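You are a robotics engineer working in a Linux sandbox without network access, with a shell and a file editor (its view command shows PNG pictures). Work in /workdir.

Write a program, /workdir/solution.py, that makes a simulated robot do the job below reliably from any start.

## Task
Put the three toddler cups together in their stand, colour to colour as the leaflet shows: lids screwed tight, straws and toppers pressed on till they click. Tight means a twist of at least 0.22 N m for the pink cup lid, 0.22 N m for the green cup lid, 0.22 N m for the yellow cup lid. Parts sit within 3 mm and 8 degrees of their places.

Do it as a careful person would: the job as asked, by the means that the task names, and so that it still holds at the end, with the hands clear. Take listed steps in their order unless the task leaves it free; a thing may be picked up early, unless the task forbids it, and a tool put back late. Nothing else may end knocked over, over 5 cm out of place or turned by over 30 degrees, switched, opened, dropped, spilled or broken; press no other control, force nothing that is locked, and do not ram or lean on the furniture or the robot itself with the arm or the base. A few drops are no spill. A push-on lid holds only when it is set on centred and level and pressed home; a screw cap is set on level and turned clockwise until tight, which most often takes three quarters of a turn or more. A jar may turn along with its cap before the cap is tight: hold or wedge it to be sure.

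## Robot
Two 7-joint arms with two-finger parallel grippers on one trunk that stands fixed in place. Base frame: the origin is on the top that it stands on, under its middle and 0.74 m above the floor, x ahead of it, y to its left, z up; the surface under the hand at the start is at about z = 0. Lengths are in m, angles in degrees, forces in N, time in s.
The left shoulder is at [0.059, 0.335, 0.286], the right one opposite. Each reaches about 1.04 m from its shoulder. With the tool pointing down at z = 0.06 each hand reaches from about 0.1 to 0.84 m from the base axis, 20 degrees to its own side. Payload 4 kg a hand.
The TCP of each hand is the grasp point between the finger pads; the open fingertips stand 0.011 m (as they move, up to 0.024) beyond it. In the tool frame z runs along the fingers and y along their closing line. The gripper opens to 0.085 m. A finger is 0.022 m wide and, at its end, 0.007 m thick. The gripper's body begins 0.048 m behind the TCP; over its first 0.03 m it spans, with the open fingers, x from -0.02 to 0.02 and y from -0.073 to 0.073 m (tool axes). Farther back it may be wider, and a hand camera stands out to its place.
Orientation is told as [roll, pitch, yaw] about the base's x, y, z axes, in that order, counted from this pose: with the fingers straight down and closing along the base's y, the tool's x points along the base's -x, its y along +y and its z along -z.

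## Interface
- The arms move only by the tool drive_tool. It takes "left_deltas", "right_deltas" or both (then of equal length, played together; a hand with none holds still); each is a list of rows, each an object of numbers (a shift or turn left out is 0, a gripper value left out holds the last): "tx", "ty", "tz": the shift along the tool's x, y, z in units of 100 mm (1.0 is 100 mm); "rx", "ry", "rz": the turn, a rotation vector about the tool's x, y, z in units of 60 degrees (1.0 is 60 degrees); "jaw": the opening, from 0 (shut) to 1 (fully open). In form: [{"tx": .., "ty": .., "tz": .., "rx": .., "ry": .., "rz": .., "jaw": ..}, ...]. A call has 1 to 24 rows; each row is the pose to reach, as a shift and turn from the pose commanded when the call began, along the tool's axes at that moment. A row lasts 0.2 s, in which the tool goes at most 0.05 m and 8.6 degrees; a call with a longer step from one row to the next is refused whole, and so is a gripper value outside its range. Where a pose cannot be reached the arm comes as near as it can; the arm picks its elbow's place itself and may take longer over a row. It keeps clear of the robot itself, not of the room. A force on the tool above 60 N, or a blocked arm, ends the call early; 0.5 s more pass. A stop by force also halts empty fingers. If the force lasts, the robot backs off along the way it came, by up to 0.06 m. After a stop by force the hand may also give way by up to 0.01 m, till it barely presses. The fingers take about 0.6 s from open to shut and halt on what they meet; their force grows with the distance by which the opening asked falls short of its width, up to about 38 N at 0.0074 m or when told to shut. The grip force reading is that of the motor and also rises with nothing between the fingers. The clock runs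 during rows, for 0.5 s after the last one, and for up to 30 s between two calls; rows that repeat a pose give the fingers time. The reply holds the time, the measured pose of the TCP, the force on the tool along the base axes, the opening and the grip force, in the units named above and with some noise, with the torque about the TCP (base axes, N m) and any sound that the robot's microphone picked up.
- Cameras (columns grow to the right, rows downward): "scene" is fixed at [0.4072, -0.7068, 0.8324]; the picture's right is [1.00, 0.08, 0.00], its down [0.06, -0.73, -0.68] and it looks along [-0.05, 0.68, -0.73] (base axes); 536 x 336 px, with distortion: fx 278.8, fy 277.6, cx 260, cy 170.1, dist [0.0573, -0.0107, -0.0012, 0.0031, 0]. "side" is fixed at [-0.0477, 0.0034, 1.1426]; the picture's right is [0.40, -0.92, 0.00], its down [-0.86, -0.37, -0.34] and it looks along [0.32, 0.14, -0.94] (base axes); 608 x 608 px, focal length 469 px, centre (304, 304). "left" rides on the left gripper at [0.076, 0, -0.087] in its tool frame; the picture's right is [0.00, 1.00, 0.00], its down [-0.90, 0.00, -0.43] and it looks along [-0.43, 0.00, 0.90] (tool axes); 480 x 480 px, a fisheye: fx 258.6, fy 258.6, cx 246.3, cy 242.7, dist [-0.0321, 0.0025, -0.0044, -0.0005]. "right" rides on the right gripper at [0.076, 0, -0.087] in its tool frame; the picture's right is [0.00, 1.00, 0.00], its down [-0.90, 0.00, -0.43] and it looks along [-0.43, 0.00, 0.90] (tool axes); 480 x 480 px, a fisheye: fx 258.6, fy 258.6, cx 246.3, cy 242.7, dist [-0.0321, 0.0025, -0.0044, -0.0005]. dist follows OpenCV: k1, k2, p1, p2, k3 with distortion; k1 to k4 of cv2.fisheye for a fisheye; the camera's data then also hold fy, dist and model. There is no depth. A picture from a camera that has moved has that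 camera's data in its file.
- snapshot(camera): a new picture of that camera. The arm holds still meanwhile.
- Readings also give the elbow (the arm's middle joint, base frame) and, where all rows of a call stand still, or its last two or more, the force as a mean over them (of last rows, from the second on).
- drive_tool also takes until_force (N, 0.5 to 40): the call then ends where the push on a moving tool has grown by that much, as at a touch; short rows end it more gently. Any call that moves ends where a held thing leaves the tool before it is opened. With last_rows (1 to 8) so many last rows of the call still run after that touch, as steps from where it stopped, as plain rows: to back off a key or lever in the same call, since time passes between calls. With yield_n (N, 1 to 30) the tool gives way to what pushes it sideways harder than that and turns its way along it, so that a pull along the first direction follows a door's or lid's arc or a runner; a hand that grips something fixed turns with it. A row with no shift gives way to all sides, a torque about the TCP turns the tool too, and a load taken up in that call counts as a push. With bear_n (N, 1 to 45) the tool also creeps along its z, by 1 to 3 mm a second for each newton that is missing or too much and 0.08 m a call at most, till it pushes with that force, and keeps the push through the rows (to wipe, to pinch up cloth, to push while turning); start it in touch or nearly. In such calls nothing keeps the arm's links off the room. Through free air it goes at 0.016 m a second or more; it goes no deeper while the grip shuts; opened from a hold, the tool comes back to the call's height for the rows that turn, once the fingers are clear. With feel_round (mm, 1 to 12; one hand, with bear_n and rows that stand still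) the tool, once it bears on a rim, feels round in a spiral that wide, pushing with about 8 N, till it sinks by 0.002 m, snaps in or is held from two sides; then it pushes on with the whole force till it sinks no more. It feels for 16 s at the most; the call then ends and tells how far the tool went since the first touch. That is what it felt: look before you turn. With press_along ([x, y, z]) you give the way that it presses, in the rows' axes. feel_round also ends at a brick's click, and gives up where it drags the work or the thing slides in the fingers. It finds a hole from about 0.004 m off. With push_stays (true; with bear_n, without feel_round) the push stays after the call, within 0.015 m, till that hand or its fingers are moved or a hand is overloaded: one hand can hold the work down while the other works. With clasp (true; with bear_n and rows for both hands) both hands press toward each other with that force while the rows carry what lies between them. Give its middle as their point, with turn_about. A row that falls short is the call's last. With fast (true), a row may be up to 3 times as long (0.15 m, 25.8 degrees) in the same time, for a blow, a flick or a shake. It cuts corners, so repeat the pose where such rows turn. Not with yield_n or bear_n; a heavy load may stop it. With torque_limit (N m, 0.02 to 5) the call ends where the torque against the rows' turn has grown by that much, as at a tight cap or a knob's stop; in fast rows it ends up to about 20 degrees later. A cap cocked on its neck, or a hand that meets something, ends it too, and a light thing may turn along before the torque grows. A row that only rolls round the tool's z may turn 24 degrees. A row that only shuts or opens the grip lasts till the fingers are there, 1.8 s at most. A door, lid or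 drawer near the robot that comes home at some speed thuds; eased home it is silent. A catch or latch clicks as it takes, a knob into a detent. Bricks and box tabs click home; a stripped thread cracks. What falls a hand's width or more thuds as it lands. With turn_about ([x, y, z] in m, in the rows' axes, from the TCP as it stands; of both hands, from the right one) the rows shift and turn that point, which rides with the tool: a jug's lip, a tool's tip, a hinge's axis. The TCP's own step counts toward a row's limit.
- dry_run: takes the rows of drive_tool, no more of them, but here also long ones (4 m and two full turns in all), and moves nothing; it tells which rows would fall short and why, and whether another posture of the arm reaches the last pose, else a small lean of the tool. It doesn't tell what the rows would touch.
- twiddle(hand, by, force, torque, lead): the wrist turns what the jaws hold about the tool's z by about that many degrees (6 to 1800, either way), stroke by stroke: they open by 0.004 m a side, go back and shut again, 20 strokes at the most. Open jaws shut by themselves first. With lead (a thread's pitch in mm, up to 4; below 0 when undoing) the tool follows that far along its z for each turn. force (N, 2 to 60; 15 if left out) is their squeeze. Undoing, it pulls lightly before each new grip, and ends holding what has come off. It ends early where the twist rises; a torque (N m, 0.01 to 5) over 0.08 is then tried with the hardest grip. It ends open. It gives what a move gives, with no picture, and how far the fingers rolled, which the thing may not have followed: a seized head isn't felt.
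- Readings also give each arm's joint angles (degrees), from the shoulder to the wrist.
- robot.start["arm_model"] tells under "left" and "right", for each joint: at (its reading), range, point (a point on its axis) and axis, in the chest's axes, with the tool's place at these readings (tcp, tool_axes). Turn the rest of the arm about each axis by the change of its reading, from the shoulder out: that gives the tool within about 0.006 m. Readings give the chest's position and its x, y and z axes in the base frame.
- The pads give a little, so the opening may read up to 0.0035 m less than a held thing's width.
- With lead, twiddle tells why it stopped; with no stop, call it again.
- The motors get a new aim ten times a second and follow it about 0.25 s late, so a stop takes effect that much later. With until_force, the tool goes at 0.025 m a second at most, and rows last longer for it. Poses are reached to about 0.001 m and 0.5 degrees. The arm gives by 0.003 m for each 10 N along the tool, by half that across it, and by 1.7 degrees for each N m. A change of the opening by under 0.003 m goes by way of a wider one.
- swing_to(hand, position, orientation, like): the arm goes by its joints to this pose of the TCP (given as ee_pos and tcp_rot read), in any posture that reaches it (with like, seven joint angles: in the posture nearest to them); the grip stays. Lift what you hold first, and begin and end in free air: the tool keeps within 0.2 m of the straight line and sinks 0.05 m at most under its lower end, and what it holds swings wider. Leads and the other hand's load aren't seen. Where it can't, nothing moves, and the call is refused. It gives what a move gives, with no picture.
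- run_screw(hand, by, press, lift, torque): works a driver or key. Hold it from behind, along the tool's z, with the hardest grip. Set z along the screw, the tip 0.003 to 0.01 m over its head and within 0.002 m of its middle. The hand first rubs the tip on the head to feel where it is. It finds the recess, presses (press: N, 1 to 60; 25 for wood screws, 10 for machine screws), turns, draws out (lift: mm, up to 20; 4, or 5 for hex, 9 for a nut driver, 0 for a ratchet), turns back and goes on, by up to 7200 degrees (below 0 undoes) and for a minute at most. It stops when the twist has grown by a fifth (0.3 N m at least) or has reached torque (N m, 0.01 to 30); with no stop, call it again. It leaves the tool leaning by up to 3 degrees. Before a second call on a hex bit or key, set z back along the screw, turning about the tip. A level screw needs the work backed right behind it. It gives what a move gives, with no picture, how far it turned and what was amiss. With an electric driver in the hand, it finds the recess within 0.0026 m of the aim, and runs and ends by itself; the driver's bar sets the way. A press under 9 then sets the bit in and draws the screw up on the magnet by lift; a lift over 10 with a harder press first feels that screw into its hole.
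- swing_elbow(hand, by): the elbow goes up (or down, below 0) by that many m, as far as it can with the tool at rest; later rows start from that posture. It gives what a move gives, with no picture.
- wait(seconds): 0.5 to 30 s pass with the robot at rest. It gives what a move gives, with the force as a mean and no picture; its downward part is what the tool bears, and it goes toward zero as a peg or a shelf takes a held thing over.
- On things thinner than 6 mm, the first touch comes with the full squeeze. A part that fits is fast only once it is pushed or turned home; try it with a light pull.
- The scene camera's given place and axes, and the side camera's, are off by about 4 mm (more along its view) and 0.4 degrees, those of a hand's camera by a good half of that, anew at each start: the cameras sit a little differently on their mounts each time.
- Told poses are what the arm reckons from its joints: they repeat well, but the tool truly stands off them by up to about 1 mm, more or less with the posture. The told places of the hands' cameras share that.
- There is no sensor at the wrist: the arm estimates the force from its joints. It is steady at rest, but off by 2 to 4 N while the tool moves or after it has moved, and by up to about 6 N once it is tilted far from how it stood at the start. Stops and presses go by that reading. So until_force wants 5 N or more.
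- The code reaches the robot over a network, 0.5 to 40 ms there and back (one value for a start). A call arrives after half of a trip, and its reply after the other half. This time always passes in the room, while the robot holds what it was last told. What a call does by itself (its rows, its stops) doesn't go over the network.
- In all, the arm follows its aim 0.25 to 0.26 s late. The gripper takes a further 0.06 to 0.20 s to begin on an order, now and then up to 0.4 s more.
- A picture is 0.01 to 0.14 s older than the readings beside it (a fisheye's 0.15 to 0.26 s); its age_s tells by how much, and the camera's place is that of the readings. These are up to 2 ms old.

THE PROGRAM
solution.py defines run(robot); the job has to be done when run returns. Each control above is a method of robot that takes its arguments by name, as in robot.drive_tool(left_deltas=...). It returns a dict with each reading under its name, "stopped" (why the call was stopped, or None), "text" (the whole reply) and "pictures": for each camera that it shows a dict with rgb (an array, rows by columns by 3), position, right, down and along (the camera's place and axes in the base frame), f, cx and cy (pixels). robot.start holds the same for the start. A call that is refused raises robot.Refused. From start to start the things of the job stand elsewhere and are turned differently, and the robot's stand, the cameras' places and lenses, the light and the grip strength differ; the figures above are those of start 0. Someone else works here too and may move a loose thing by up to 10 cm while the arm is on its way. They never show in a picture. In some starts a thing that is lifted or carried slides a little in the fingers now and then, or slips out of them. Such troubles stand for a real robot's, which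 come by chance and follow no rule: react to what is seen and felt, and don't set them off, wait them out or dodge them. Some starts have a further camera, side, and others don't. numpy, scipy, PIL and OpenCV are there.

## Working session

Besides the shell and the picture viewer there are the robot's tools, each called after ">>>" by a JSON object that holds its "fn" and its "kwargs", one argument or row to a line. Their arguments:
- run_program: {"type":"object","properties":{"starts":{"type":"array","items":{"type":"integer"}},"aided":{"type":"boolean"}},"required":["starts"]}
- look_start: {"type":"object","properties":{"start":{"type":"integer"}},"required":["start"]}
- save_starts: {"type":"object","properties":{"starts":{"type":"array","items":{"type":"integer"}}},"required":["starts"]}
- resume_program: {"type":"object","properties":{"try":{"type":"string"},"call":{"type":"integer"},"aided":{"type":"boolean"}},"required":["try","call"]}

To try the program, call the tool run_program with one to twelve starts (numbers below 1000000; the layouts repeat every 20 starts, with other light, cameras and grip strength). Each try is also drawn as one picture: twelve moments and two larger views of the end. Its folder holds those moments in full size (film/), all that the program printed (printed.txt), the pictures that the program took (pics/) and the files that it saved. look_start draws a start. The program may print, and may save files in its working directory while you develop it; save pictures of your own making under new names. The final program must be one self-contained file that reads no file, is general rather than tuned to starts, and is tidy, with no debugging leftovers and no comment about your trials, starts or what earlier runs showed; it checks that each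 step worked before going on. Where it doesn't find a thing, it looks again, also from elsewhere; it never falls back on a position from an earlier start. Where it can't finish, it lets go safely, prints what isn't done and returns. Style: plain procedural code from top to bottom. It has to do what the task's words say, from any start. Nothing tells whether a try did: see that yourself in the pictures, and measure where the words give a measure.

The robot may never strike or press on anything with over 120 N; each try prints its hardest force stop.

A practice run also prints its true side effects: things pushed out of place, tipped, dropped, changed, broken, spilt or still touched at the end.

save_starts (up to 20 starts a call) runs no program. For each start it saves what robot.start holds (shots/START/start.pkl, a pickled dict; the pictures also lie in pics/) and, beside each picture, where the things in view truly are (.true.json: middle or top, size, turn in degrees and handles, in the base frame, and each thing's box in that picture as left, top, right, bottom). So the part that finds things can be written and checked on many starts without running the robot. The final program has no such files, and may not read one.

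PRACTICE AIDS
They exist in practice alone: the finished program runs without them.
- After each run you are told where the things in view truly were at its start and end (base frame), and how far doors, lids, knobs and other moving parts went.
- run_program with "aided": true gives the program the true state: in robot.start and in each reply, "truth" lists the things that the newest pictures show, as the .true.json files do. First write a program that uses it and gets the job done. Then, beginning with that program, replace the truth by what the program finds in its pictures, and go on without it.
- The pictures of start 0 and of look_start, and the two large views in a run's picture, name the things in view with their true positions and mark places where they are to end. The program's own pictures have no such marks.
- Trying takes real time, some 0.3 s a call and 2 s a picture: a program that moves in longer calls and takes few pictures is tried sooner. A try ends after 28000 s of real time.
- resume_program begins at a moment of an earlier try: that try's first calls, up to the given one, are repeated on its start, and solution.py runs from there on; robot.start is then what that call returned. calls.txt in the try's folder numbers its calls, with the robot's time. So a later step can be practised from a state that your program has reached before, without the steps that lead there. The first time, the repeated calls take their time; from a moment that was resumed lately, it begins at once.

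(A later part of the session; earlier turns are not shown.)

```bash
cd /workdir; cat src/e_fit.py src/g_find.py; cat dev/load.py
```

```text
# ---------------------------------------------------------------- fitting a part to pictures
# A pose is a pair: the middle of the part's foot, and its axis from foot to top.

def length_of(kind):
    return max(z for z, _ in PROFILES[kind])


def middle_of(kind, pose):
    return pose[0] + pose[1] * length_of(kind) / 2


def radius_at(kind, heights):
    """The outer radius of a part at these heights along its axis; negative beyond its ends."""
    z, r = np.array(PROFILES[kind], float).T
    top = np.argmax(z) + 1
    return np.interp(heights, z[1:top] + np.arange(top - 1) * 1e-7, r[1:top], left=-1, right=-1)


def outline(kind, pose, view, above=-1.):
    """A part's visible edges: points, outward normals in the picture, and which bound its shape."""
    foot, axis = pose
    z, r = np.array(PROFILES[kind], float).T
    normals = unit(np.c_[np.diff(z), -np.diff(r)])
    height = (view["eye"] - foot) @ axis
    offset = view["eye"] - foot - height * axis + 1e-6 * across(axis)[0]
    frame = np.array([unit(offset), np.cross(axis, unit(offset)), axis])
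    spacing = max(.0025, r.max() / 7)
    rows = []
    for k, (nr, nz) in enumerate(normals):
        reach = (nr * r[k] - nz * (height - z[k])) / norm(offset)
        if nr > abs(reach):
            c = reach / nr
            count = int(np.ceil(np.hypot(z[k + 1] - z[k], r[k + 1] - r[k]) / spacing))
            for s in np.sqrt(1 - c * c) * np.array([1, -1]):
                for t in (np.arange(count) + .5) / count:
                    rt, zt = r[k] + t * (r[k + 1] - r[k]), z[k] + t * (z[k + 1] - z[k])
                    rows.append([rt * c, rt * s, zt, -nz * c, -nz * s, nr, nr * c, nr * s, nz, 1])
        br, bz = normals[k - 1]
        if k and br * nz - bz * nr > 0:
            count = max(14, int(2 * np.pi * r[k] / spacing))
            for a in np.arange(count) * 2 * np.pi / count:
                c, s = np.cos(a), np.sin(a)
                faces = [n[0] * (norm(offset) * c - r[k]) + n[1] * (height - z[k]) > 0
                         for n in normals[k - 1:k + 1]]
                if faces[0] != faces[1] or (faces[0] and br * nr + bz * nz < .8):
                    rows.append([r[k] * c, r[k] * s, z[k], -s, c, 0,
                                 (br + nr) * c, (br + nr) * s, bz + nz, faces[0] != faces[1]])
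    rows = np.array(rows)
    rays = unit([norm(offset), 0, height] - rows[:, :3])
    steps = np.arange(.002, .1, .002)
    blocked = []
    for way in (1, -1):
        line = rows[:, None, :3] + way * steps[:, None] * rays[:, None]
        blocked.append((norm(line[..., :2]) < radius_at(kind, line[..., 2]) - .0005).any(1))
    shown = ~blocked[0] & (rows[:, 2] >= above)
    points = foot + rows[shown, :3] @ frame
    here, along, out = (project(view, points + .001 * d @ frame)
                        for d in (np.zeros(3), rows[shown, 3:6], rows[shown, 6:9]))
    normal = unit(along - here)[:, ::-1] * [1, -1]
    normal *= np.where(np.sum(normal * (out - here), 1) < 0, -1, 1)[:, None]
    return points, normal, (rows[shown, 9] > 0) & ~blocked[1][shown]


def shifted(points, pivot, twists):
    """Points moved by each twist (a shift, and a turn in radians about the pivot)."""
    turns = Rotation.from_rotvec(twists[:, 3:]).as_matrix()
    return (points - pivot) @ turns.transpose(0, 2, 1) + (pivot + twists[:, :3])[:, None]


def shifted_pose(pose, pivot, twist):
    foot, tip = shifted(np.array([pose[0], pose[0] + pose[1]]), pivot, twist[None])[0]
    return foot, unit(tip - foot)


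def freedoms(shifts, turns=()):
    """The ways a pose may be off, each as a twist of its likely size."""
    return np.array([[*s, 0, 0, 0] for s in shifts] + [[0, 0, 0, *np.radians(t)] for t in turns], float)


def edge_match(view, pixels, normal, image="edges"):
    """How clearly the picture has an edge across the normal at each pixel (-1 to 1)."""
    double = np.c_[normal[:, 0] ** 2 - normal[:, 1] ** 2, 2 * normal[:, 0] * normal[:, 1]]
    return (sample(view[image], pixels) * double).sum(-1)


def match(kind, colour, pose, views, twists, pivot, width=1.5, above=-1.):
    """How well the pictures show the part at each twist of this pose (about 0 to 1)."""
    total, weight = np.zeros(len(twists)), 0
    for view in views:
        points, normal, bounds = outline(kind, pose, view, above)
        seen = sample(view["clear"], project(view, points)) > .5 if len(points) else []
        if np.sum(seen) < 8:
            continue
        pixels = project(view, shifted(points[seen], pivot, twists))
        normal, bounds = normal[seen], bounds[seen]
        edges = edge_match(view, pixels, normal, "edges" if width < 2 else "soft edges")
        score = edges.mean(1)
        if kind == "seal":   # both its tube and its head have to be there, and to be pale
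            tube = (points[seen] - pose[0]) @ pose[1] < .079
            if 20 < tube.sum() < len(tube) - 8:
                halves = np.array([edges[:, tube].mean(1), edges[:, ~tube].mean(1)])
                score = (halves.mean(0) + halves.min(0)) / 2
            for half, low, high in ((tube, .3, .8), (~tube, .2, .62)) if colour else ():
                if half.sum() > 8:
                    inside = pixels[:, half] - width * normal[half]
                    score = score * ramp(sample(view[colour], inside).mean(1), low, high)
        elif colour and bounds.any():
            step = normal[bounds] * width
            inside, outside = (sample(view[colour], pixels[:, bounds] + way * step) for way in (-1, 1))
            score = .4 * score + .6 * (inside - outside).mean(1)
        total, weight = total + seen.mean() * score, weight + seen.mean()
    return total / max(weight, .5)


def evidence(kind, pose, rival, view):
    """By how much each edge point speaks for a pose, of those that a rival pose puts elsewhere."""
    points, normal, _ = outline(kind, pose, view)
    middle = middle_of(kind, pose)
    twists = np.outer([0, 1], np.r_[middle_of(kind, rival) - middle, np.cross(pose[1], rival[1])])
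    pixels = project(view, shifted(points, middle, twists))
    apart = (np.abs(((pixels[1] - pixels[0]) * normal).sum(-1)) > 2.5) & (sample(view["clear"], pixels) > .5).all(0)
    return np.subtract(*edge_match(view, pixels, normal))[apart]


def search(kind, colour, pose, views, ways, rounds=5, tries=200, above=-1.):
    """The best matching pose near a guess, by ever closer random tries; and its match."""
    pivot = middle_of(kind, pose)
    mean, spread, score = np.zeros(len(ways)), np.eye(len(ways)), 0
    for k in range(rounds):
        steps = rng.multivariate_normal(np.zeros(len(ways)), spread, tries)
        steps[0] = 0
        twist = mean @ ways
        scores = match(kind, colour, shifted_pose(pose, pivot, twist), views, steps @ ways,
                       pivot + twist[:3], 3 if k < rounds - 3 else 1.5, above)
        ranks = np.argsort(.004 * ((mean + steps) ** 2).sum(1) - scores)
        elite = steps[ranks[:tries // 12]] - steps[ranks[0]]
        mean, score = mean + steps[ranks[0]], scores[ranks[0]]
        spread = .7 * elite.T @ elite / len(elite) + .1 * spread
    return shifted_pose(pose, pivot, mean @ ways), score


def nearest_edges(view, pixels, normal, reach):
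    """How far along each normal the picture's edge lies, and how clear it is (0 to 1)."""
    offsets = np.arange(-reach - 1, reach + 1.01, .5)
    line = pixels[:, None] + offsets[:, None] * normal[:, None]
    rgb = 255 * sample(view["rgb"], line)
    slope = ndimage.gaussian_filter1d(norm(rgb[:, 2:] - rgb[:, :-2]), 1, axis=1)
    crest = (slope[:, 1:-1] >= slope[:, :-2]) & (slope[:, 1:-1] > slope[:, 2:])
    k = (slope[:, 1:-1] * crest * np.exp(-(offsets[2:-2] / reach) ** 2)).argmax(1)
    rows = np.arange(len(k))
    before, top, after = (slope[rows, k + i] for i in range(3))
    offset = offsets[2 + k] + .25 * np.clip((after - before) / (2 * top - before - after + 1e-6), -2, 2)
    return offset, crest[rows, k] * ramp(top, 2, 12) * (sample(view["clear"], pixels) > .9)


def polish(kind, pose, views, ways, prior=None, above=-1.):
    """The pose fitted to the pictures' edges, and the share of its outline that lies on them."""
    start = prior or pose
    pivot = middle_of(kind, start)
    twist = np.r_[middle_of(kind, pose) - pivot, np.cross(start[1], pose[1])]
    x, share = np.r_[np.linalg.lstsq(ways.T, twist, rcond=None)[0], 0], 0
    for reach in (2.5, 2, 1.5, 1.5):
        twist = x[:-1] @ ways
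        pose = shifted_pose(start, pivot, twist)
        slopes, offsets, weights = [], [], []
        for view in views:
            points, normal, bounds = outline(kind, pose, view, above)
            if len(points) < 8:
                continue
            pixels = project(view, points)
            moved = project(view, shifted(points, pivot + twist[:3], ways * .1))
            offset, weight = nearest_edges(view, pixels, normal, reach)
            seen = sample(view["clear"], pixels) > .9
            slopes.append(np.c_[10 * ((moved - pixels) * normal).sum(-1).T, .5 * bounds][seen])
            offsets.append((offset - .5 * x[-1] * bounds)[seen])
            weights.append(weight[seen])
        if sum(map(len, weights)) < 12:
            return pose, 0
        slope, offset, weight = (np.concatenate(a) for a in (slopes, offsets, weights))
        step = np.zeros(len(x))
        for _ in range(6):
            miss = offset - slope @ step
            w = weight / (1 + (miss / (.3 * reach)) ** 2) ** 2
            step = np.linalg.solve(slope.T * w @ slope + np.eye(len(x)), slope.T * w @ offset - x)
        x, share = x + step, np.mean(weight * (np.abs(miss) < .8))
    return shifted_pose(start, pivot, x[:-1] @ ways), share


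def close_fit(kind, colour, pose, views, ways, above=-1.):
    """The exact pose near a good guess, and its match."""
    found, score = search(kind, colour, pose, views, ways, above=above)
    if kind == "boot":   # its colour spills onto the wood around it
        found = search(kind, None, found, views, ways, above=above)[0]
    return polish(kind, found, views, ways, pose, above)[0], score
# ---------------------------------------------------------------- finding the parts

def floor_at(point):
    if (np.abs(in_frame(world["stand"], point)[:2] + [0, .006]) < [.15, .05]).all():
        return PLATE_TOP
    on_tray = any((np.abs(in_frame(tray, point)[:2]) < TRAY_HALF).all() for tray in world["trays"])
    off = point[:2] - world["leaflet"]
    return TRAY_FLOOR * (on_tray or off[0] > 0 and abs(off[1]) < LEAFLET_HALF - .01)


def resting(kind, middle, tilt, azimuth=0.):
    """The pose of a part that rests with its middle over a point, its axis tilted that way."""
    axis = np.cos(np.radians(tilt)) * UP + np.sin(np.radians(tilt)) * heading(azimuth)
    lowest = min(z * axis[2] - r * norm(axis[:2]) for z, r in PROFILES[kind])
    return at_height(middle - axis * length_of(kind) / 2, floor_at(middle) - lowest), axis


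def is_upright(pose):
    return abs(pose[1][2]) > .99


def slack(pose, shift, swing=0., lift=0.):
    """The freedoms of a resting part: over the table, and round and about if it lies."""
    shifts = [(shift, 0, 0), (0, shift, 0)] + [(0, 0, lift)] * (lift > 0)
    if is_upright(pose):
        return freedoms(shifts)
    return freedoms(shifts, [swing * UP, min(swing, 4) * across(pose[1])[0]])


def all_ways(pose, shift, swing):
    return freedoms(shift * np.eye(3), swing * np.array(across(pose[1])))


def best_views(views, point, things, count):
    """The nearest views that show a point."""
    showing = [view for view in views if sample(view["clear"], project(view, point)) > .5]
    showing.sort(key=lambda view: norm(view["eye"] - point))
    return [view for view in showing[:count + 3] if in_sight(view["eye"], point, things)][:count]


def tint(part):
    return "pale" if part["kind"] == "seal" else part["colour"]


def on_table(points, behind=LEAFLET_CORE):
    """Which points lie over the table top, leaving out a middle strip behind the leaflet."""
    x, y = world["corner"]
    off = points[..., :2] - world["leaflet"]
    free = (off[..., 0] < -.004) | (np.abs(off[..., 1]) > np.where(off[..., 0] > .03, behind, LEAFLET_HALF) + .004)
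    within = (points[..., :2] > [x - .7, y - .005]) & (points[..., :2] < [x - .005, y + 1.085])
    return free & within.all(-1) & (norm(points[..., :2]) > .055)


def table_grid(cell):
    x, y = world["corner"]
    return level_grid(np.arange(x - .72, x + .04, cell), np.arange(y - .08, y + 1.12, cell), .016)


def colour_spots(views, colour, things):
    """Places on the table where something of this colour is."""
    grid = table_grid(.003)
    seen = merged(views, lambda view: view[colour], grid) * on_table(grid)
    seen = cv2.GaussianBlur(seen, (0, 0), 1.5) + .3 * cv2.GaussianBlur(seen, (0, 0), 6)
    spots = [grid[i, j] for i, j in peaks(seen, 13, 30) if seen[i, j] > .25]
    return [spot for spot in spots if distance(spot + .016 * UP, things) > 0][:9]


def rough_fit(kind, colour, spot, tilt, views):
    """The best place, and heading, for a part with this tilt near a spot; and its match."""
    standing = tilt % 180 == 0
    steps = np.linspace(-.012, .012, 9) if standing else np.linspace(-.02, .02, 11)
    twists = np.pad(level_grid(steps, steps, 0).reshape(-1, 3), ((0, 0), (0, 3)))
    pose, score = None, -1
    for azimuth in np.arange(0, 360, 360 if standing else 30):
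        scores = match(kind, colour, resting(kind, spot, tilt, azimuth), views[:2], twists, spot, 3)
        if scores.max() > score:
            pose, score = resting(kind, spot + twists[scores.argmax(), :3], tilt, azimuth), scores.max()
    if score < .15:
        return pose, score
    return search(kind, colour, pose, views, slack(pose, .003, 10, 0 if standing else .002), 4, 100)


def free_fit(kind, colour, pose, views, above=-1.):
    """The best pose of a part that may lean on something, from a rough one; and its match."""
    for shift, swing in ((.007, 14), (.003, 6)):
        pose, score = search(kind, colour, pose, views, all_ways(pose, shift, swing), 6, 200, above)
    return pose, score


def room_taken():
    return solids([cylinder for part in world["parts"] if part["pose"]
                   for cylinder in part_cylinders(part["kind"], part["pose"])])


def tube_guesses(views, in_range):
    """Poses of toppled seals along the thin pale streaks that the views show in a range of the table."""
    cell = .002
    grid = table_grid(cell)
    x, y = np.meshgrid(*[np.arange(-7, 8) * cell] * 2, indexing="ij")
    layers = [merged(views, lambda view: np.log(view["rgb"][..., 1] + np.float32(40)), grid * [1, 1, z / .016])
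              for z in (.011, .016, .021)]
    pale = ramp(merged(views, lambda view: view["pale"], grid), .2, .5) * on_table(grid)
    pale *= ndimage.minimum_filter(np.min(layers, 0), 11) > 3.5   # none beside places that no view shows
    best, best_azimuth = np.zeros(pale.shape), np.zeros(pale.shape)
    for angle in np.arange(0, 180, 6):
        ux, uy, _ = heading(angle)
        bands = [(np.abs(x * ux + y * uy) < .011) * np.exp(-((y * ux - x * uy - offset) / .0016) ** 2)
                 for offset in (0, .0065, -.0065)]
        ridges = []
        for layer in layers:
            middle, left, right = (cv2.filter2D(layer, -1, band / band.sum()) for band in bands)
            ridges.append(pale * np.arctan(20 * (middle - np.maximum(left, right) + .15 * np.abs(left - right))))
        for azimuth in (angle, angle + 180):
            beyond, *tube = (np.roll(ridges[k], np.round(-ahead * heading(azimuth)[:2] / cell).astype(int), (0, 1))
                             for k, ahead in ((0, -.068), (0, -.036), (1, -.015), (2, .006)))
            score = np.mean(tube, 0) + np.min(tube, 0) - np.maximum(beyond, 0)
            best_azimuth[score > best] = azimuth
            best = np.maximum(best, score)
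    taken = room_taken()
    streaks = [(grid[i, j], best_azimuth[i, j]) for i, j in peaks(best * in_range(grid), 11, 80)
               if best[i, j] > .05 and in_range(grid[i, j]) and distance(grid[i, j], taken) > .002]
    return [resting("seal", spot + shift * heading(azimuth), 76, azimuth + back)
            for spot, azimuth in streaks[:40] for shift, back in ((0, 0), (-.02, 180))]


def hidden_up_to(kind, pose):
    """The height up to which a loose part is hidden: a seal stands upright only in a peg."""
    return .04 if kind == "seal" and pose[1][2] > .9 else -1.


def seal_fit(pose, views):
    """A seal's pose near a guess, and its match."""
    ways, above = freedoms(np.diag([.003, .003, .001]), np.diag([2, 2, 0])[:2]), hidden_up_to("seal", pose)
    if not is_upright(pose):
        side = across(pose[1])[0]
        slides = np.array([[*(ahead * unit(pose[1] * [1, 1, 0]) + aside * side + up * UP), 0, 0, yaw]
                           for ahead in np.arange(-.034, .035, .002) for aside in (-.004, 0, .004)
                           for up in (0, .004) for yaw in (-.06, 0, .06)])
        middle = middle_of("seal", pose)
        pose = shifted_pose(pose, middle, slides[match("seal", "pale", pose, views[:2], slides, middle, 3).argmax()])
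        ways = freedoms([.003 * pose[1], .002 * side, .003 * UP], [3 * UP, 4 * side])
    pose, score = search("seal", "pale", pose, views[:3], ways, 4, 120, above)
    return search("seal", "pale", pose, views, .4 * ways, 3, 120, above) if score > .13 else (pose, score)


def adopt(candidates, missing, least):
    """Gives each missing part the best of the poses found for it that is not taken up by another."""
    for score, kind, colour, pose in sorted(candidates, key=lambda candidate: -candidate[0]):
        takers = [part for part in missing if part["pose"] is None and (part["kind"], tint(part)) == (kind, colour)]
        if score > least and takers and on_table(middle_of(kind, pose)):
            if distance(pose[0] + np.outer([.2, .5, .85], pose[1]) * length_of(kind), room_taken()).min() > .003:
                takers[0].update(pose=pose, score=score)


def find_parts(whole_views, missing, near=None):
    """Looks for the missing parts in these views, everywhere or within 0.16 m of a point."""
    def wanted(colour):
        return sorted({part["kind"] for part in missing if part["pose"] is None and tint(part) == colour})

    def in_range(points):
        return near is None or norm((points - near)[..., :2]) < .16

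    views, candidates = [blanked(view, world["parts"]) for view in whole_views], []
    for upright in (True, False):
        things = obstacles()
        for colour in filter(wanted, COLOURS):
            for spot in filter(in_range, colour_spots(views, colour, things)):
                showing = best_views(views, spot, things, 4)
                for kind in wanted(colour):
                    for tilt in RESTS[kind][:1] if upright else RESTS[kind]:
                        pose, score = rough_fit(kind, colour, spot, tilt, showing)
                        candidates.append((score, kind, colour, pose))
                        if not upright and score > .2:
                            pose, score = free_fit(kind, colour, pose, showing)
                            candidates.append((score - .08, kind, colour, pose))
        adopt(candidates, missing, .55 if upright else .3)
    if wanted("pale"):
        things = obstacles()
        for guess in tube_guesses(whole_views, in_range) + [(at_height(top, TRAY_FLOOR), UP) for top, _ in pegs()]:
            if in_range(guess[0]):
                pose, score = seal_fit(guess, best_views(views, middle_of("seal", guess), things, 6))
                middle = middle_of("seal", pose)
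                score -= .1 * any(norm(middle - place) < .015 for place in world["doubted"])
                score -= .3 * (not on_table(middle, LEAFLET_HALF))   # the edge of the leaflet's foot looks like one
                candidates.append((score, "seal", "pale", pose))
        adopt(candidates, missing, FAINT_MATCH if near is None else LEAST_MATCH)
import sys,glob,pickle,time; sys.path.insert(0,'/workdir/dev')
for f in sorted(glob.glob('/workdir/src/*.py')): exec(compile(open(f).read(),f,'exec'))
from mont import mont
from data import survey
np.set_printoptions(precision=4,suppress=True,linewidth=170)
def load_views(s):
    d=survey(s); world.clear(); world['mount']={h:np.zeros(6) for h in HANDS}
    world['gains']={h:white_balance([p for p in d['pics'] if p['hand']==h and p['tag']=='survey']) for h in HANDS}
    V=[]; world['lever']={h:np.array([0,-.031,-.1112]) for h in HANDS}
    for p in d['pics']:
        h=p['hand']
        if h+'_ee_pos' not in p['read']:
            M=np.array([[0,1,0],[-.90267,0,-.43034],[-.43034,0,.90267]]); A=camera_axes(p)
            p['read']={h+'_ee_pos':p['position']-world['lever'][h]@A,h+'_tcp_rot':Rotation.from_matrix(A.T@M@FINGERS_DOWN).as_euler('xyz',degrees=True),h+'_width':.085}
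        v=make_view(p['hand'],p,p['read']); v['tag']=p['tag']; v['read']=p['read']; V.append(v)
    return d,V
def u8(x): return np.clip(x,0,255).astype(np.uint8)
def rect(v,o,ex,ey,w,h,res,gain=1,step=None):
    a,b=np.meshgrid(np.arange(int(w/res)+1)*res-w/2,np.arange(int(h/res)+1)*res-h/2)
    X=np.array(o,float)+a[...,None]*np.array(ex)+b[...,None]*np.array(ey)
    im=u8(cv2.remap(v['rgb'].astype(np.float32),project(v,X).astype(np.float32),None,cv2.INTER_CUBIC)*gain).copy()
    if step:
        o2=im.copy()
        for k in range(-int(w/2/step),int(w/2/step)+1):
            x=int(round((k*step+w/2)/res)); cv2.line(o2,(x,0),(x,im.shape[0]),(0,0,255) if k else (255,0,0),1); cv2.putText(im,str(int(round(k*step*1000))),(x+2,12),0,0.35,(255,0,0))
        for k in range(-int(h/2/step),int(h/2/step)+1):
            y=int(round((k*step+h/2)/res)); cv2.line(o2,(0,y),(im.shape[1],y),(0,0,255) if k else (255,0,0),1); cv2.putText(im,str(int(round(-k*step*1000))),(2,y-2),0,0.35,(255,0,0))
        im=cv2.addWeighted(im,0.7,o2,0.3,0)
    return im
def calibrated(s):
    d,V=load_views(s); world['stand']=find_stand([v for v in V if v['tag']=='survey'])
    for h in HANDS:
        R=[v for v in V if v['hand']==h]
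        if any(v['tag']=='calib' for v in R): calibrate(h,R)
    return d,V
def cloud(V):
    sift=cv2.SIFT_create(contrastThreshold=.015); F=[sift.detectAndCompute(cv2.resize(u8(v['rgb']),None,fx=2,fy=2),u8(cv2.resize(v['clear'],None,fx=2,fy=2))) for v in V]; out=[]
    def rays(v,px):
        n=(px-v['centre'])/v['focal']; rd=norm(n); t=rd.copy(); k=v['dist']
        for _ in range(8): t=rd/(1+t**2*(k[0]+t**2*(k[1]+t**2*(k[2]+t**2*k[3]))))
        return np.c_[n/rd[:,None]*np.sin(t)[:,None],np.cos(t)]@v['axes']
    for i in range(len(V)):
        for j in range(i):
            if not .05<norm(V[i]['eye']-V[j]['eye'])<.3: continue
            M=[m for m,n in cv2.BFMatcher().knnMatch(F[i][1],F[j][1],k=2) if m.distance<.7*n.distance]
            if not M: continue
            a=rays(V[i],np.array([F[i][0][m.queryIdx].pt for m in M])/2-.25); b=rays(V[j],np.array([F[j][0][m.trainIdx].pt for m in M])/2-.25)
            w=V[j]['eye']-V[i]['eye']; n=np.cross(a,b); t=np.sum(np.cross(w,b)*n,1)/np.sum(n*n,1); ok=(np.abs(unit(n)@w)<.0015)&(t>0)&(norm(n)>.15)
            out.append((V[i]['eye']+a*t[:,None])[ok])
    return np.concatenate(out)
def overlay(v,items,size=None,n=260,gain=1,c=None):
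    kind,pose=items[0][:2]; c=middle_of(kind,pose) if c is None else c; uv=project(v,c); half=(size or max(length_of(kind),.06)*1.35)/2/norm(c-v['eye'])*v['focal'][0]; k=n/2/half
    M=np.array([[k,0,n/2-k*uv[0]],[0,k,n/2-k*uv[1]]]); im=u8(cv2.warpAffine(v['rgb'].astype(np.float32)*gain,M,(n,n),flags=cv2.INTER_CUBIC)).copy()
    for it in items:
        p,nm,b=outline(it[0],it[1],v,*it[2:])
        for q,bb in zip(project(v,p),b):
            x,y=M@[*q,1]
            if abs(x)<1e4 and abs(y)<1e4: cv2.circle(im,(int(round(x*16)),int(round(y*16))),12,(0,0,255) if bb else (255,0,0),-1,cv2.LINE_AA,4)
    return im
def kind_of(name):
    for k,n in (('boot','boot'),('cup','toddler'),('seal','seal'),('lid','lid'),('straw','drinking'),('topper','topper')):
        if n in name: break
    else: return None,None
    c=[c for c in COLOURS if c in name]+[{'r':'pink','f':'green','c':'yellow'}.get(name[0])]
    return k,c[0]
def loadpic(f,h='right'):
    P=pickle.load(open(f,'rb')); world.setdefault('mount',{h:np.zeros(6) for h in HANDS}); world['gains']={h:white_balance([P])}; return make_view(P,h)
import re,os
def wfile(run,n):
    fs=sorted(glob.glob(f'{run}/world_*.pkl')); ok=[f for f in fs if int(re.search(r'world_(\d+)',f).group(1))<=n]
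    return (ok or fs)[-1 if ok else 0]
def setworld(run,n):
    world.clear(); world.update(pickle.load(open(wfile(run,n),'rb')))
def pic(run,n,w=True):
    if w: setworld(run,n)
    h,P,r,T=pickle.load(open(f'{run}/pic_{n:04d}.pkl','rb')); v=make_view(h,P,r); v['truth']=T; v['n']=n; world['readings']=r
    return v
def picnums(run): return sorted(int(f[-8:-4]) for f in glob.glob(f'{run}/pic_*.pkl'))
def truth_of(v,kind,near):
    T=[t for t in v['truth'] or [] if kind_of(t['name'])[0]==kind]
    t=min(T,key=lambda t:norm(np.array(t['centre'])-near),default=None)
    return t if t and norm(np.array(t['centre'])-near)<.04 else None
def sheet(ims,out,cols,labels=None):
    ims=[i.copy() for i in ims]; h=max(i.shape[0] for i in ims); w=max(i.shape[1] for i in ims); S=np.zeros((h*-(-len(ims)//cols),w*cols,3),np.uint8)
    for k,i in enumerate(ims):
        if labels: cv2.putText(i,str(labels[k]),(3,14),0,.45,(0,0,0),3); cv2.putText(i,str(labels[k]),(3,14),0,.45,(255,255,0),1)
        S[k//cols*h:k//cols*h+i.shape[0],k%cols*w:k%cols*w+i.shape[1]]=i
    cv2.imwrite(out,S[...,::-1])
def survey_of(name):
    """views, truth"""
    if isinstance(name,int):
        d,V=load_views(name); V=[v for v in V if v['tag']=='survey']; world['stand']=find_stand(V); find_room(V); T=d['truth']
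    else:
        first=int(re.search(r'world_(\d+)',sorted(glob.glob(name+'/world_*'))[0]).group(1))
        N=[n for n in picnums(name) if n<=first]; V=[pic(name,n) for n in N]; T={}
        for v in V:
            for t in v['truth'] or []: T[t['name'],round(t['centre'][0],2),round(t['centre'][1],2)]=t
        T=list(T.values()); V=V[:12]
    world['parts']=[dict(kind=k,colour=c,pose=None,seated=False,holder=None) for k in STEPS for c in COLOURS]
    return V,T
```

```bash
cd /workdir; cat src/j_sight.py src/d_room.py
```

```text
# ---------------------------------------------------------------- looking closely

def part_of(kind, colour):
    return next(part for part in world["parts"] if (part["kind"], part["colour"]) == (kind, colour))


def beneath(part):
    level = STEPS.index(part["kind"])
    return part_of(STEPS[level - 1], part["colour"]) if level else None


def loose_parts():
    return [part for part in world["parts"] if not part["seated"] and not part["holder"]]


def stack_of(colour):
    return [part for part in world["parts"] if part["seated"] and part["colour"] == colour]


def seat_of(part):
    """The pose in which a part is set into the stand."""
    below = beneath(part)
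    place = below["pose"][0] if below else ring_place(part["colour"], 0)
    return at_height(place, LID_SET_ON if part["kind"] == "lid" else SEATED[part["kind"]]), UP


def held_pose(part, readings=None):
    tcp, axes = tool_pose(part["holder"], readings)
    return tcp + axes @ part["in hand"][0], axes @ part["in hand"][1]


def blanked(view, parts):
    """A view without the pixels that these parts cover."""
    clear = view["clear"].copy()
    for part in parts:
        pose = held_pose(part, view["readings"]) if part["holder"] else part["pose"]
        for low, high, radius in BULK[part["kind"]] if pose else ():
            rims = [pose[0] + z * pose[1] + (radius + .002) * circle(pose[1], 16) for z in (low, high)]
            pixels = project(view, np.concatenate(rims))
            if np.abs(pixels).max() < 2000:
                cv2.fillConvexPoly(clear, cv2.convexHull(np.round(pixels).astype(np.int32)), 0)
    return {**view, "clear": clear}


def unscreened(views, part):
    """The views without the other parts that stand nearer to the camera than this one."""
    def reach(view, it):
        return norm(view["eye"] - middle_of(it["kind"], it["pose"]))

    def screens(view, it):
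        below = it["seated"] and part["seated"] and it["colour"] == part["colour"]
        return it["holder"] or (it["pose"] is not None and not below and reach(view, it) < reach(view, part))

    return [blanked(view, [it for it in world["parts"] if it is not part and screens(view, it)]) for view in views]


def share_shown(kind, pose, view):
    return np.mean(sample(view["clear"], project(view, outline(kind, pose, view)[0])) > .5)


def has_gone(part, view):
    """Whether a view shows the place of a loose part well, and the part isn't there."""
    kind, pose = part["kind"], part["pose"]
    middle, (seen,), ways = middle_of(kind, pose), unscreened([view], part), slack(pose, .004, 5, .002)
    return (norm(middle - view["eye"]) < .32 and share_shown(kind, pose, seen) > .7
            and in_sight(view["eye"], middle, obstacles(without=part))
            and search(kind, tint(part), pose, [seen], ways, 5, 100, hidden_up_to(kind, pose))[1] < FAINT_MATCH)


def refresh(view, point):
    """Looks for those loose parts round a point that aren't where they were; returns them."""
    gone = [part for part in loose_parts()
            if part["pose"] and norm((part["pose"][0] - point)[:2]) < .2 and has_gone(part, view)]
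    places = [middle_of(part["kind"], part["pose"]) for part in gone]
    world["doubted"] += places
    for part in gone:
        part["pose"] = None
    for part, place in zip(gone, places):
        find_parts([view], [part], place)
        world["unsure"] |= not part["pose"]
    return gone


def measure(part, views):
    """Refines a loose part's pose from close views; returns whether they show it there."""
    kind, views, above = part["kind"], unscreened(views, part), hidden_up_to(part["kind"], part["pose"])
    ways = freedoms(np.diag([.004, .004, .002]), 4 * np.array(across(part["pose"][1])))
    pose, part["score"] = close_fit(kind, tint(part), part["pose"], views, ways, above)
    level = resting(kind, middle_of(kind, pose), 0 if pose[1][2] > 0 else 180)
    if kind != "seal" and angle_between(pose[1], level[1]) < 7 and abs(pose[0][2] - level[0][2]) < .003:
        pose = polish(kind, level, views, slack(level, .003))[0]
    if part["score"] > LEAST_MATCH:
        part["pose"] = pose
    return part["score"] > LEAST_MATCH


def inspect(part):
    """Finds a loose part anew in close views from several sides."""
    middle = middle_of(part["kind"], part["pose"])
    hand, views = "left" if middle[1] > 0 else "right", []
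    ready(hand, FULL_OPENING)
    for azimuth, slant in ((0, 0), (70, 25), (-70, 25), (120, 25), (-120, 25)):
        axes = leaning(bearing(middle - shoulder(hand)) + azimuth, 0)
        spot = len(views) < 3 and viewpoint(hand, part, middle, axes, joints_of(hand), slant=slant)
        if spot and attempt(go, hand, *spot):
            views.append(look(hand))
    if not views:
        return
    measured = measure(part, views) and {"pose": part["pose"], "score": part["score"]}
    part.update(pose=None, score=0)
    find_parts(views, [part], middle)
    if measured and measured["score"] > part["score"] - .05:
        part.update(measured)
    if not part["pose"]:
        world["doubted"].append(middle)


def measure_in_hand(part, view):
    """Corrects the pose of a held part where it has clearly slid or turned in the fingers."""
    kind, colour, pose = part["kind"], part["colour"], held_pose(part)
    if kind == "straw":   # too little of it shows between the fingers
        return
    seen = blanked(view, stack_of(colour))
    if kind == "seal" or share_shown(kind, pose, seen) < .8 * share_shown(kind, pose, view):
        seen, colour = view, None
    tcp, axes = tool_pose(part["holder"])
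    x, y, z = axes.T
    falls = [axes @ (down * [1, 0, 1]) for down in (-UP @ axes, part["down"])]   # now, and when it was lifted
    middle, pads = middle_of(kind, pose), tcp + (fingertip(part["width"]) - .01) * z
    swivel = np.radians(4) * np.r_[np.cross(y, middle - pads), y]
    ways = np.r_[freedoms([.003 * falls[0], .0012 * falls[1], .0004 * x, .0004 * z, .0002 * y],
                          [(4 if kind == "topper" else .3) * np.cross(y, pose[1])]), [swivel]]
    steady, least = search(kind, colour, pose, [seen], freedoms(.0004 * axes.T, [.4 * y]), 3, 100)
    guesses = [pose] + [(pose[0] + .005 * fall, pose[1]) for fall in falls]
    if least < .4:
        guesses += [shifted_pose(pose, pads, np.r_[0, 0, 0, np.radians(degrees) * y]) for degrees in (-13, 13, -26, 26)]
    found, score, guess = pose, -1, pose
    for k, start in enumerate(guesses):
        fitted, fitted_score = search(kind, colour, start, [seen], ways)
        if fitted_score > score + (.05 if k > 1 else 0):
            found, score, guess = fitted, fitted_score, start
    found = polish(kind, found, [seen], ways, guess)[0]
    gains = np.r_[evidence(kind, found, steady, seen), -evidence(kind, steady, found, seen)]
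    if len(gains) > 20 and gains.mean() + score - least > .25 and score > LEAST_MATCH:
        part["in hand"] = (found[0] - tcp) @ axes, found[1] @ axes


def move_stand(stand):
    """Takes the stand, and all that it holds, to be at a new pose."""
    for part in world["parts"]:
        if part["seated"]:
            foot, axis = part["pose"]
            part["pose"] = in_base(stand, in_frame(world["stand"], foot)), turn(UP, stand[2] - world["stand"][2]) @ axis
    world["stand"] = stand


def measure_stand(views):
    """Refines the stand's pose from its dots; False if they aren't where they were."""
    sights = sight_dots([blanked(view, world["parts"]) for view in views], world["stand"])

    def misfit(x):
        places = dot_places(world["stand"] + x * [.001, .001, 1])
        return np.concatenate([(project(view, places[k]) - pixel) / .3 for view, k, pixel in sights] + [x / [5, 5, 1]])

    if sights:
        change = least_squares(misfit, np.full(3, .1), diff_step=.05, loss="soft_l1").x
        move_stand(world["stand"] + change * [.001, .001, 1])
    return bool(sights)


def measure_stack(part, views):
    """Refines where a stack stands from one of its parts; False if that isn't seen there."""
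    kind, views, ways = part["kind"], unscreened(views, part), slack(part["pose"], .002)
    (foot, _), score = close_fit(kind, tint(part), part["pose"], views, ways, SHOWS_FROM[kind])
    if score > LEAST_MATCH and kind not in CLICKING:
        for it in stack_of(part["colour"]):
            it["pose"] = at_height(foot, it["pose"][0][2]), UP
    return score > LEAST_MATCH - .1 * (kind in CLICKING)


def measure_seat(part, views):
    """Refines the place where a part is to go in; False if what takes it isn't seen."""
    found, below = measure_stand(views), beneath(part)
    if part["kind"] == "topper":
        found = measure_stack(beneath(below), views)
        below["pose"] = polish("straw", below["pose"], unscreened(views, below), slack(below["pose"], .001),
                               above=SHOWS_FROM["straw"])[0]
    elif below:
        found = measure_stack(below, views)
    elif not found:
        ring, views = (ring_place(part["colour"], PLATE_TOP), UP), [blanked(view, world["parts"]) for view in views]
        found = search("ring", None, ring, views, slack(ring, .001), 4, 100)[1] > .7
    return found


def is_seen_seated(part, hand):
    """Looks, if need be from several sides, whether a part sits where it was put."""
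    if part["kind"] not in CLICKING and measure_stack(part, [look(hand)]):
        return True
    top = part["pose"][0] + length_of(part["kind"]) * UP
    for azimuth in bearing(tool_pose(hand)[1][:, 1]) + np.array([90, 180, 0, -90]):
        spot = viewpoint(hand, part, top, leaning(azimuth, 0), joints_of(hand), slant=42)
        if spot:
            go(hand, *spot)
            if measure_stack(part, [look(hand)]):
                return True
    return False


def lid_offset(lid, views):
    """The height of a lid's rim and its tilt."""
    views, ways = unscreened(views, lid), all_ways(lid["pose"], .003, 3)
    foot, axis = close_fit("lid", lid["colour"], lid["pose"], views, ways, SHOWS_FROM["lid"])[0]
    return foot[2], angle_between(axis, UP)


# ---------------------------------------------------------------- looking the table over

def look_round(hand, shift=(0, 0), azimuth=0.):
    """Views of this arm's side of the table from above."""
    ready(hand, FULL_OPENING)
    views = []
    for place in SURVEY[hand]:
        place = np.r_[np.add(place, shift), .27]
        while hand_clearance(hand_shape(hand), place, leaning(azimuth, 0), obstacles(hand)) < .02 and place[2] < .33:
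            place[2] += .02
        if attempt(go, hand, place, leaning(azimuth, 0)):
            views.append(look(hand))
    return views


def calibrate_camera(hand, views):
    """Adds views of the stand from three sides, and finds the camera's mounting error."""
    park(other(hand))
    for _ in range(3):
        place, close = np.array([min(world["stand"][0], .33) - .03, world["stand"][1], .19]), []
        for azimuth in bearing(place - shoulder(hand)) + np.array([0, 115, -115]):
            if attempt(go, hand, place, leaning(azimuth, 0)):
                close.append(look(hand))
        if len(sight_dots(close, world["stand"])) >= 5:
            calibrate(hand, views + close)
            return
        views = []
        stand = find_stand(close or look_round(hand))
        world["stand"] = world["stand"] if stand is None else stand
    raise RuntimeError("the stand's dots can't be seen")


def find_stray(part, views):
    """Looks for a part in and over the free seats for its kind, where a failed try may have left it."""
    kind, least = part["kind"], .5
    for twin in (part_of(kind, colour) for colour in COLOURS):
        if not twin["seated"] and (not beneath(twin) or beneath(twin)["seated"]):
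            seat = seat_of(twin)
            showing = best_views(views, seat[0] + length_of(kind) * UP, obstacles(), 4)
            pose, score = free_fit(kind, tint(part), seat, showing, SHOWS_FROM[kind])
            if score > least and pose[0][2] > seat[0][2] - .004:
                part["pose"], part["score"], least = pose, score, score


def take_stock(views):
    """Finds the stand and the missing parts in views of the whole table, and checks doubtful finds."""
    stand = find_stand(views) if not measure_stand(views) else None
    if stand is not None:
        move_stand(stand)
        measure_stand(views)
    for part in loose_parts():
        if not part["pose"] and part["carried"]:
            find_stray(part, views)
    for _ in range(3):
        missing = [part for part in loose_parts() if not part["pose"]]
        find_parts(views, missing)
        doubtful = [part for part in missing if part["pose"] and part["score"] < SURE_MATCH]
        for part in doubtful:
            inspect(part)
        if all(part["pose"] for part in doubtful):
            break


def survey():
    """Looks the whole table over again, each time from other places; after a setback, for all loose parts."""
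    world["surveys"] += 1
    shift = .03 * heading(137. * world["surveys"])[:2] - [.02, 0]
    views = [view for hand in HANDS for view in look_round(hand, shift, 15. * (-1) ** world["surveys"])]
    for part in loose_parts() if world["unsure"] else ():
        part["pose"] = None
    world["unsure"] = False
    take_stock(views)


def get_bearings(start):
    """Learns the room, the cameras' errors and where everything lies."""
    for hand in HANDS:
        picture = start["pictures"][hand]
        world["gains"][hand] = white_balance([picture])
        world["lever"][hand] = camera_axes(picture) @ (np.array(picture["position"]) - start[hand + "_ee_pos"])
    for shift in ((0, 0), (-.04, .03), (-.02, -.04)):
        views = {hand: look_round(hand, shift) for hand in HANDS}
        for hand in HANDS:
            world["gains"][hand] = white_balance([view["picture"] for view in views[hand]] + [start["pictures"][hand]])
            views[hand] = [make_view(hand, view["picture"], view["readings"]) for view in views[hand]]
        stand = find_stand(views["left"] + views["right"])
        if stand is not None:
            break
    else:
        raise RuntimeError("the stand can't be found")
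    world["stand"] = stand
    find_room(views["left"] + views["right"])
    for hand in HANDS[::-1]:
        calibrate_camera(hand, views[hand])
    views = views["left"] + views["right"]
    for view in views:
        remount(view, world["mount"][view["hand"]])
    find_room(views)
    take_stock(views)
    del views
    if not all(part["pose"] for part in world["parts"]):
        survey()
# ---------------------------------------------------------------- the room
# A tray is known by the x and y of its middle and by its heading.

def match_table(wood, middle, angle, boxes, reach):
    """Where near a point a turned pattern of boxes (x from, to, y from, to, weight) fits the wood best."""
    cell = .002
    steps = np.arange(-np.abs(boxes)[:, :4].max() - reach - .01, np.abs(boxes)[:, :4].max() + reach + .01, cell)
    grid = in_base(np.r_[middle, angle], level_grid(steps, steps, 0))
    sums = cv2.integral(2 * sample(wood, (grid[..., 1::-1] + 1) / cell).astype(np.float64) - 1)
    i = np.flatnonzero(np.abs(steps) <= reach)
    score = 0
    for *box, weight in boxes:
        a, b, c, d = (i + k for k in np.round(np.array(box) / cell).astype(int))
        score = score + weight * (sums[np.ix_(b, d)] - sums[np.ix_(a, d)] - sums[np.ix_(b, c)] + sums[np.ix_(a, c)])
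    a, b = np.unravel_index(score.argmax(), score.shape)
    return score.max(), np.r_[grid[i[a], i[b], :2] - cell / 2, angle]


def find_room(views):
    """The table's far right corner, the rack, the tray and the leaflet's foot."""
    steps = np.arange(-1, 1, .002, np.float32)
    wood = merged(views, lambda view: view["wood"], level_grid(steps, steps, .002))
    edges = [(-.5, 0, 0, .05, 1), (-.5, 0, -.05, 0, -1), (-.1, 0, 0, .3, 1), (0, .04, 0, .3, -1),
             (-.44, -.14, .08, .31, -.2), (-.44, -.14, .81, 1.04, -.2)]
    corner = match_table(wood, (.62, -.52), 0, edges, .25)[1][:2]
    x, y = TRAY_HALF
    rim = [(-x, x, -y, y, -2), (-x - .015, x + .015, -y - .015, y + .015, 1)]
    trays = [max((match_table(wood, corner + offset, angle, rim, .08) for angle in range(-16, 17)),
                 key=lambda fit: fit[0])[1] for offset in ([-.29, .195], [-.29, .926])]
    front = [(-.02, 0, -.2, .2, 1), (0, .012, -.2, .2, -1)]
    foot = corner + [-.2, .56]
    foot[0] = match_table(wood, foot, 0, front, .04)[1][0]
    world.update(corner=corner, trays=trays, leaflet=foot)
```

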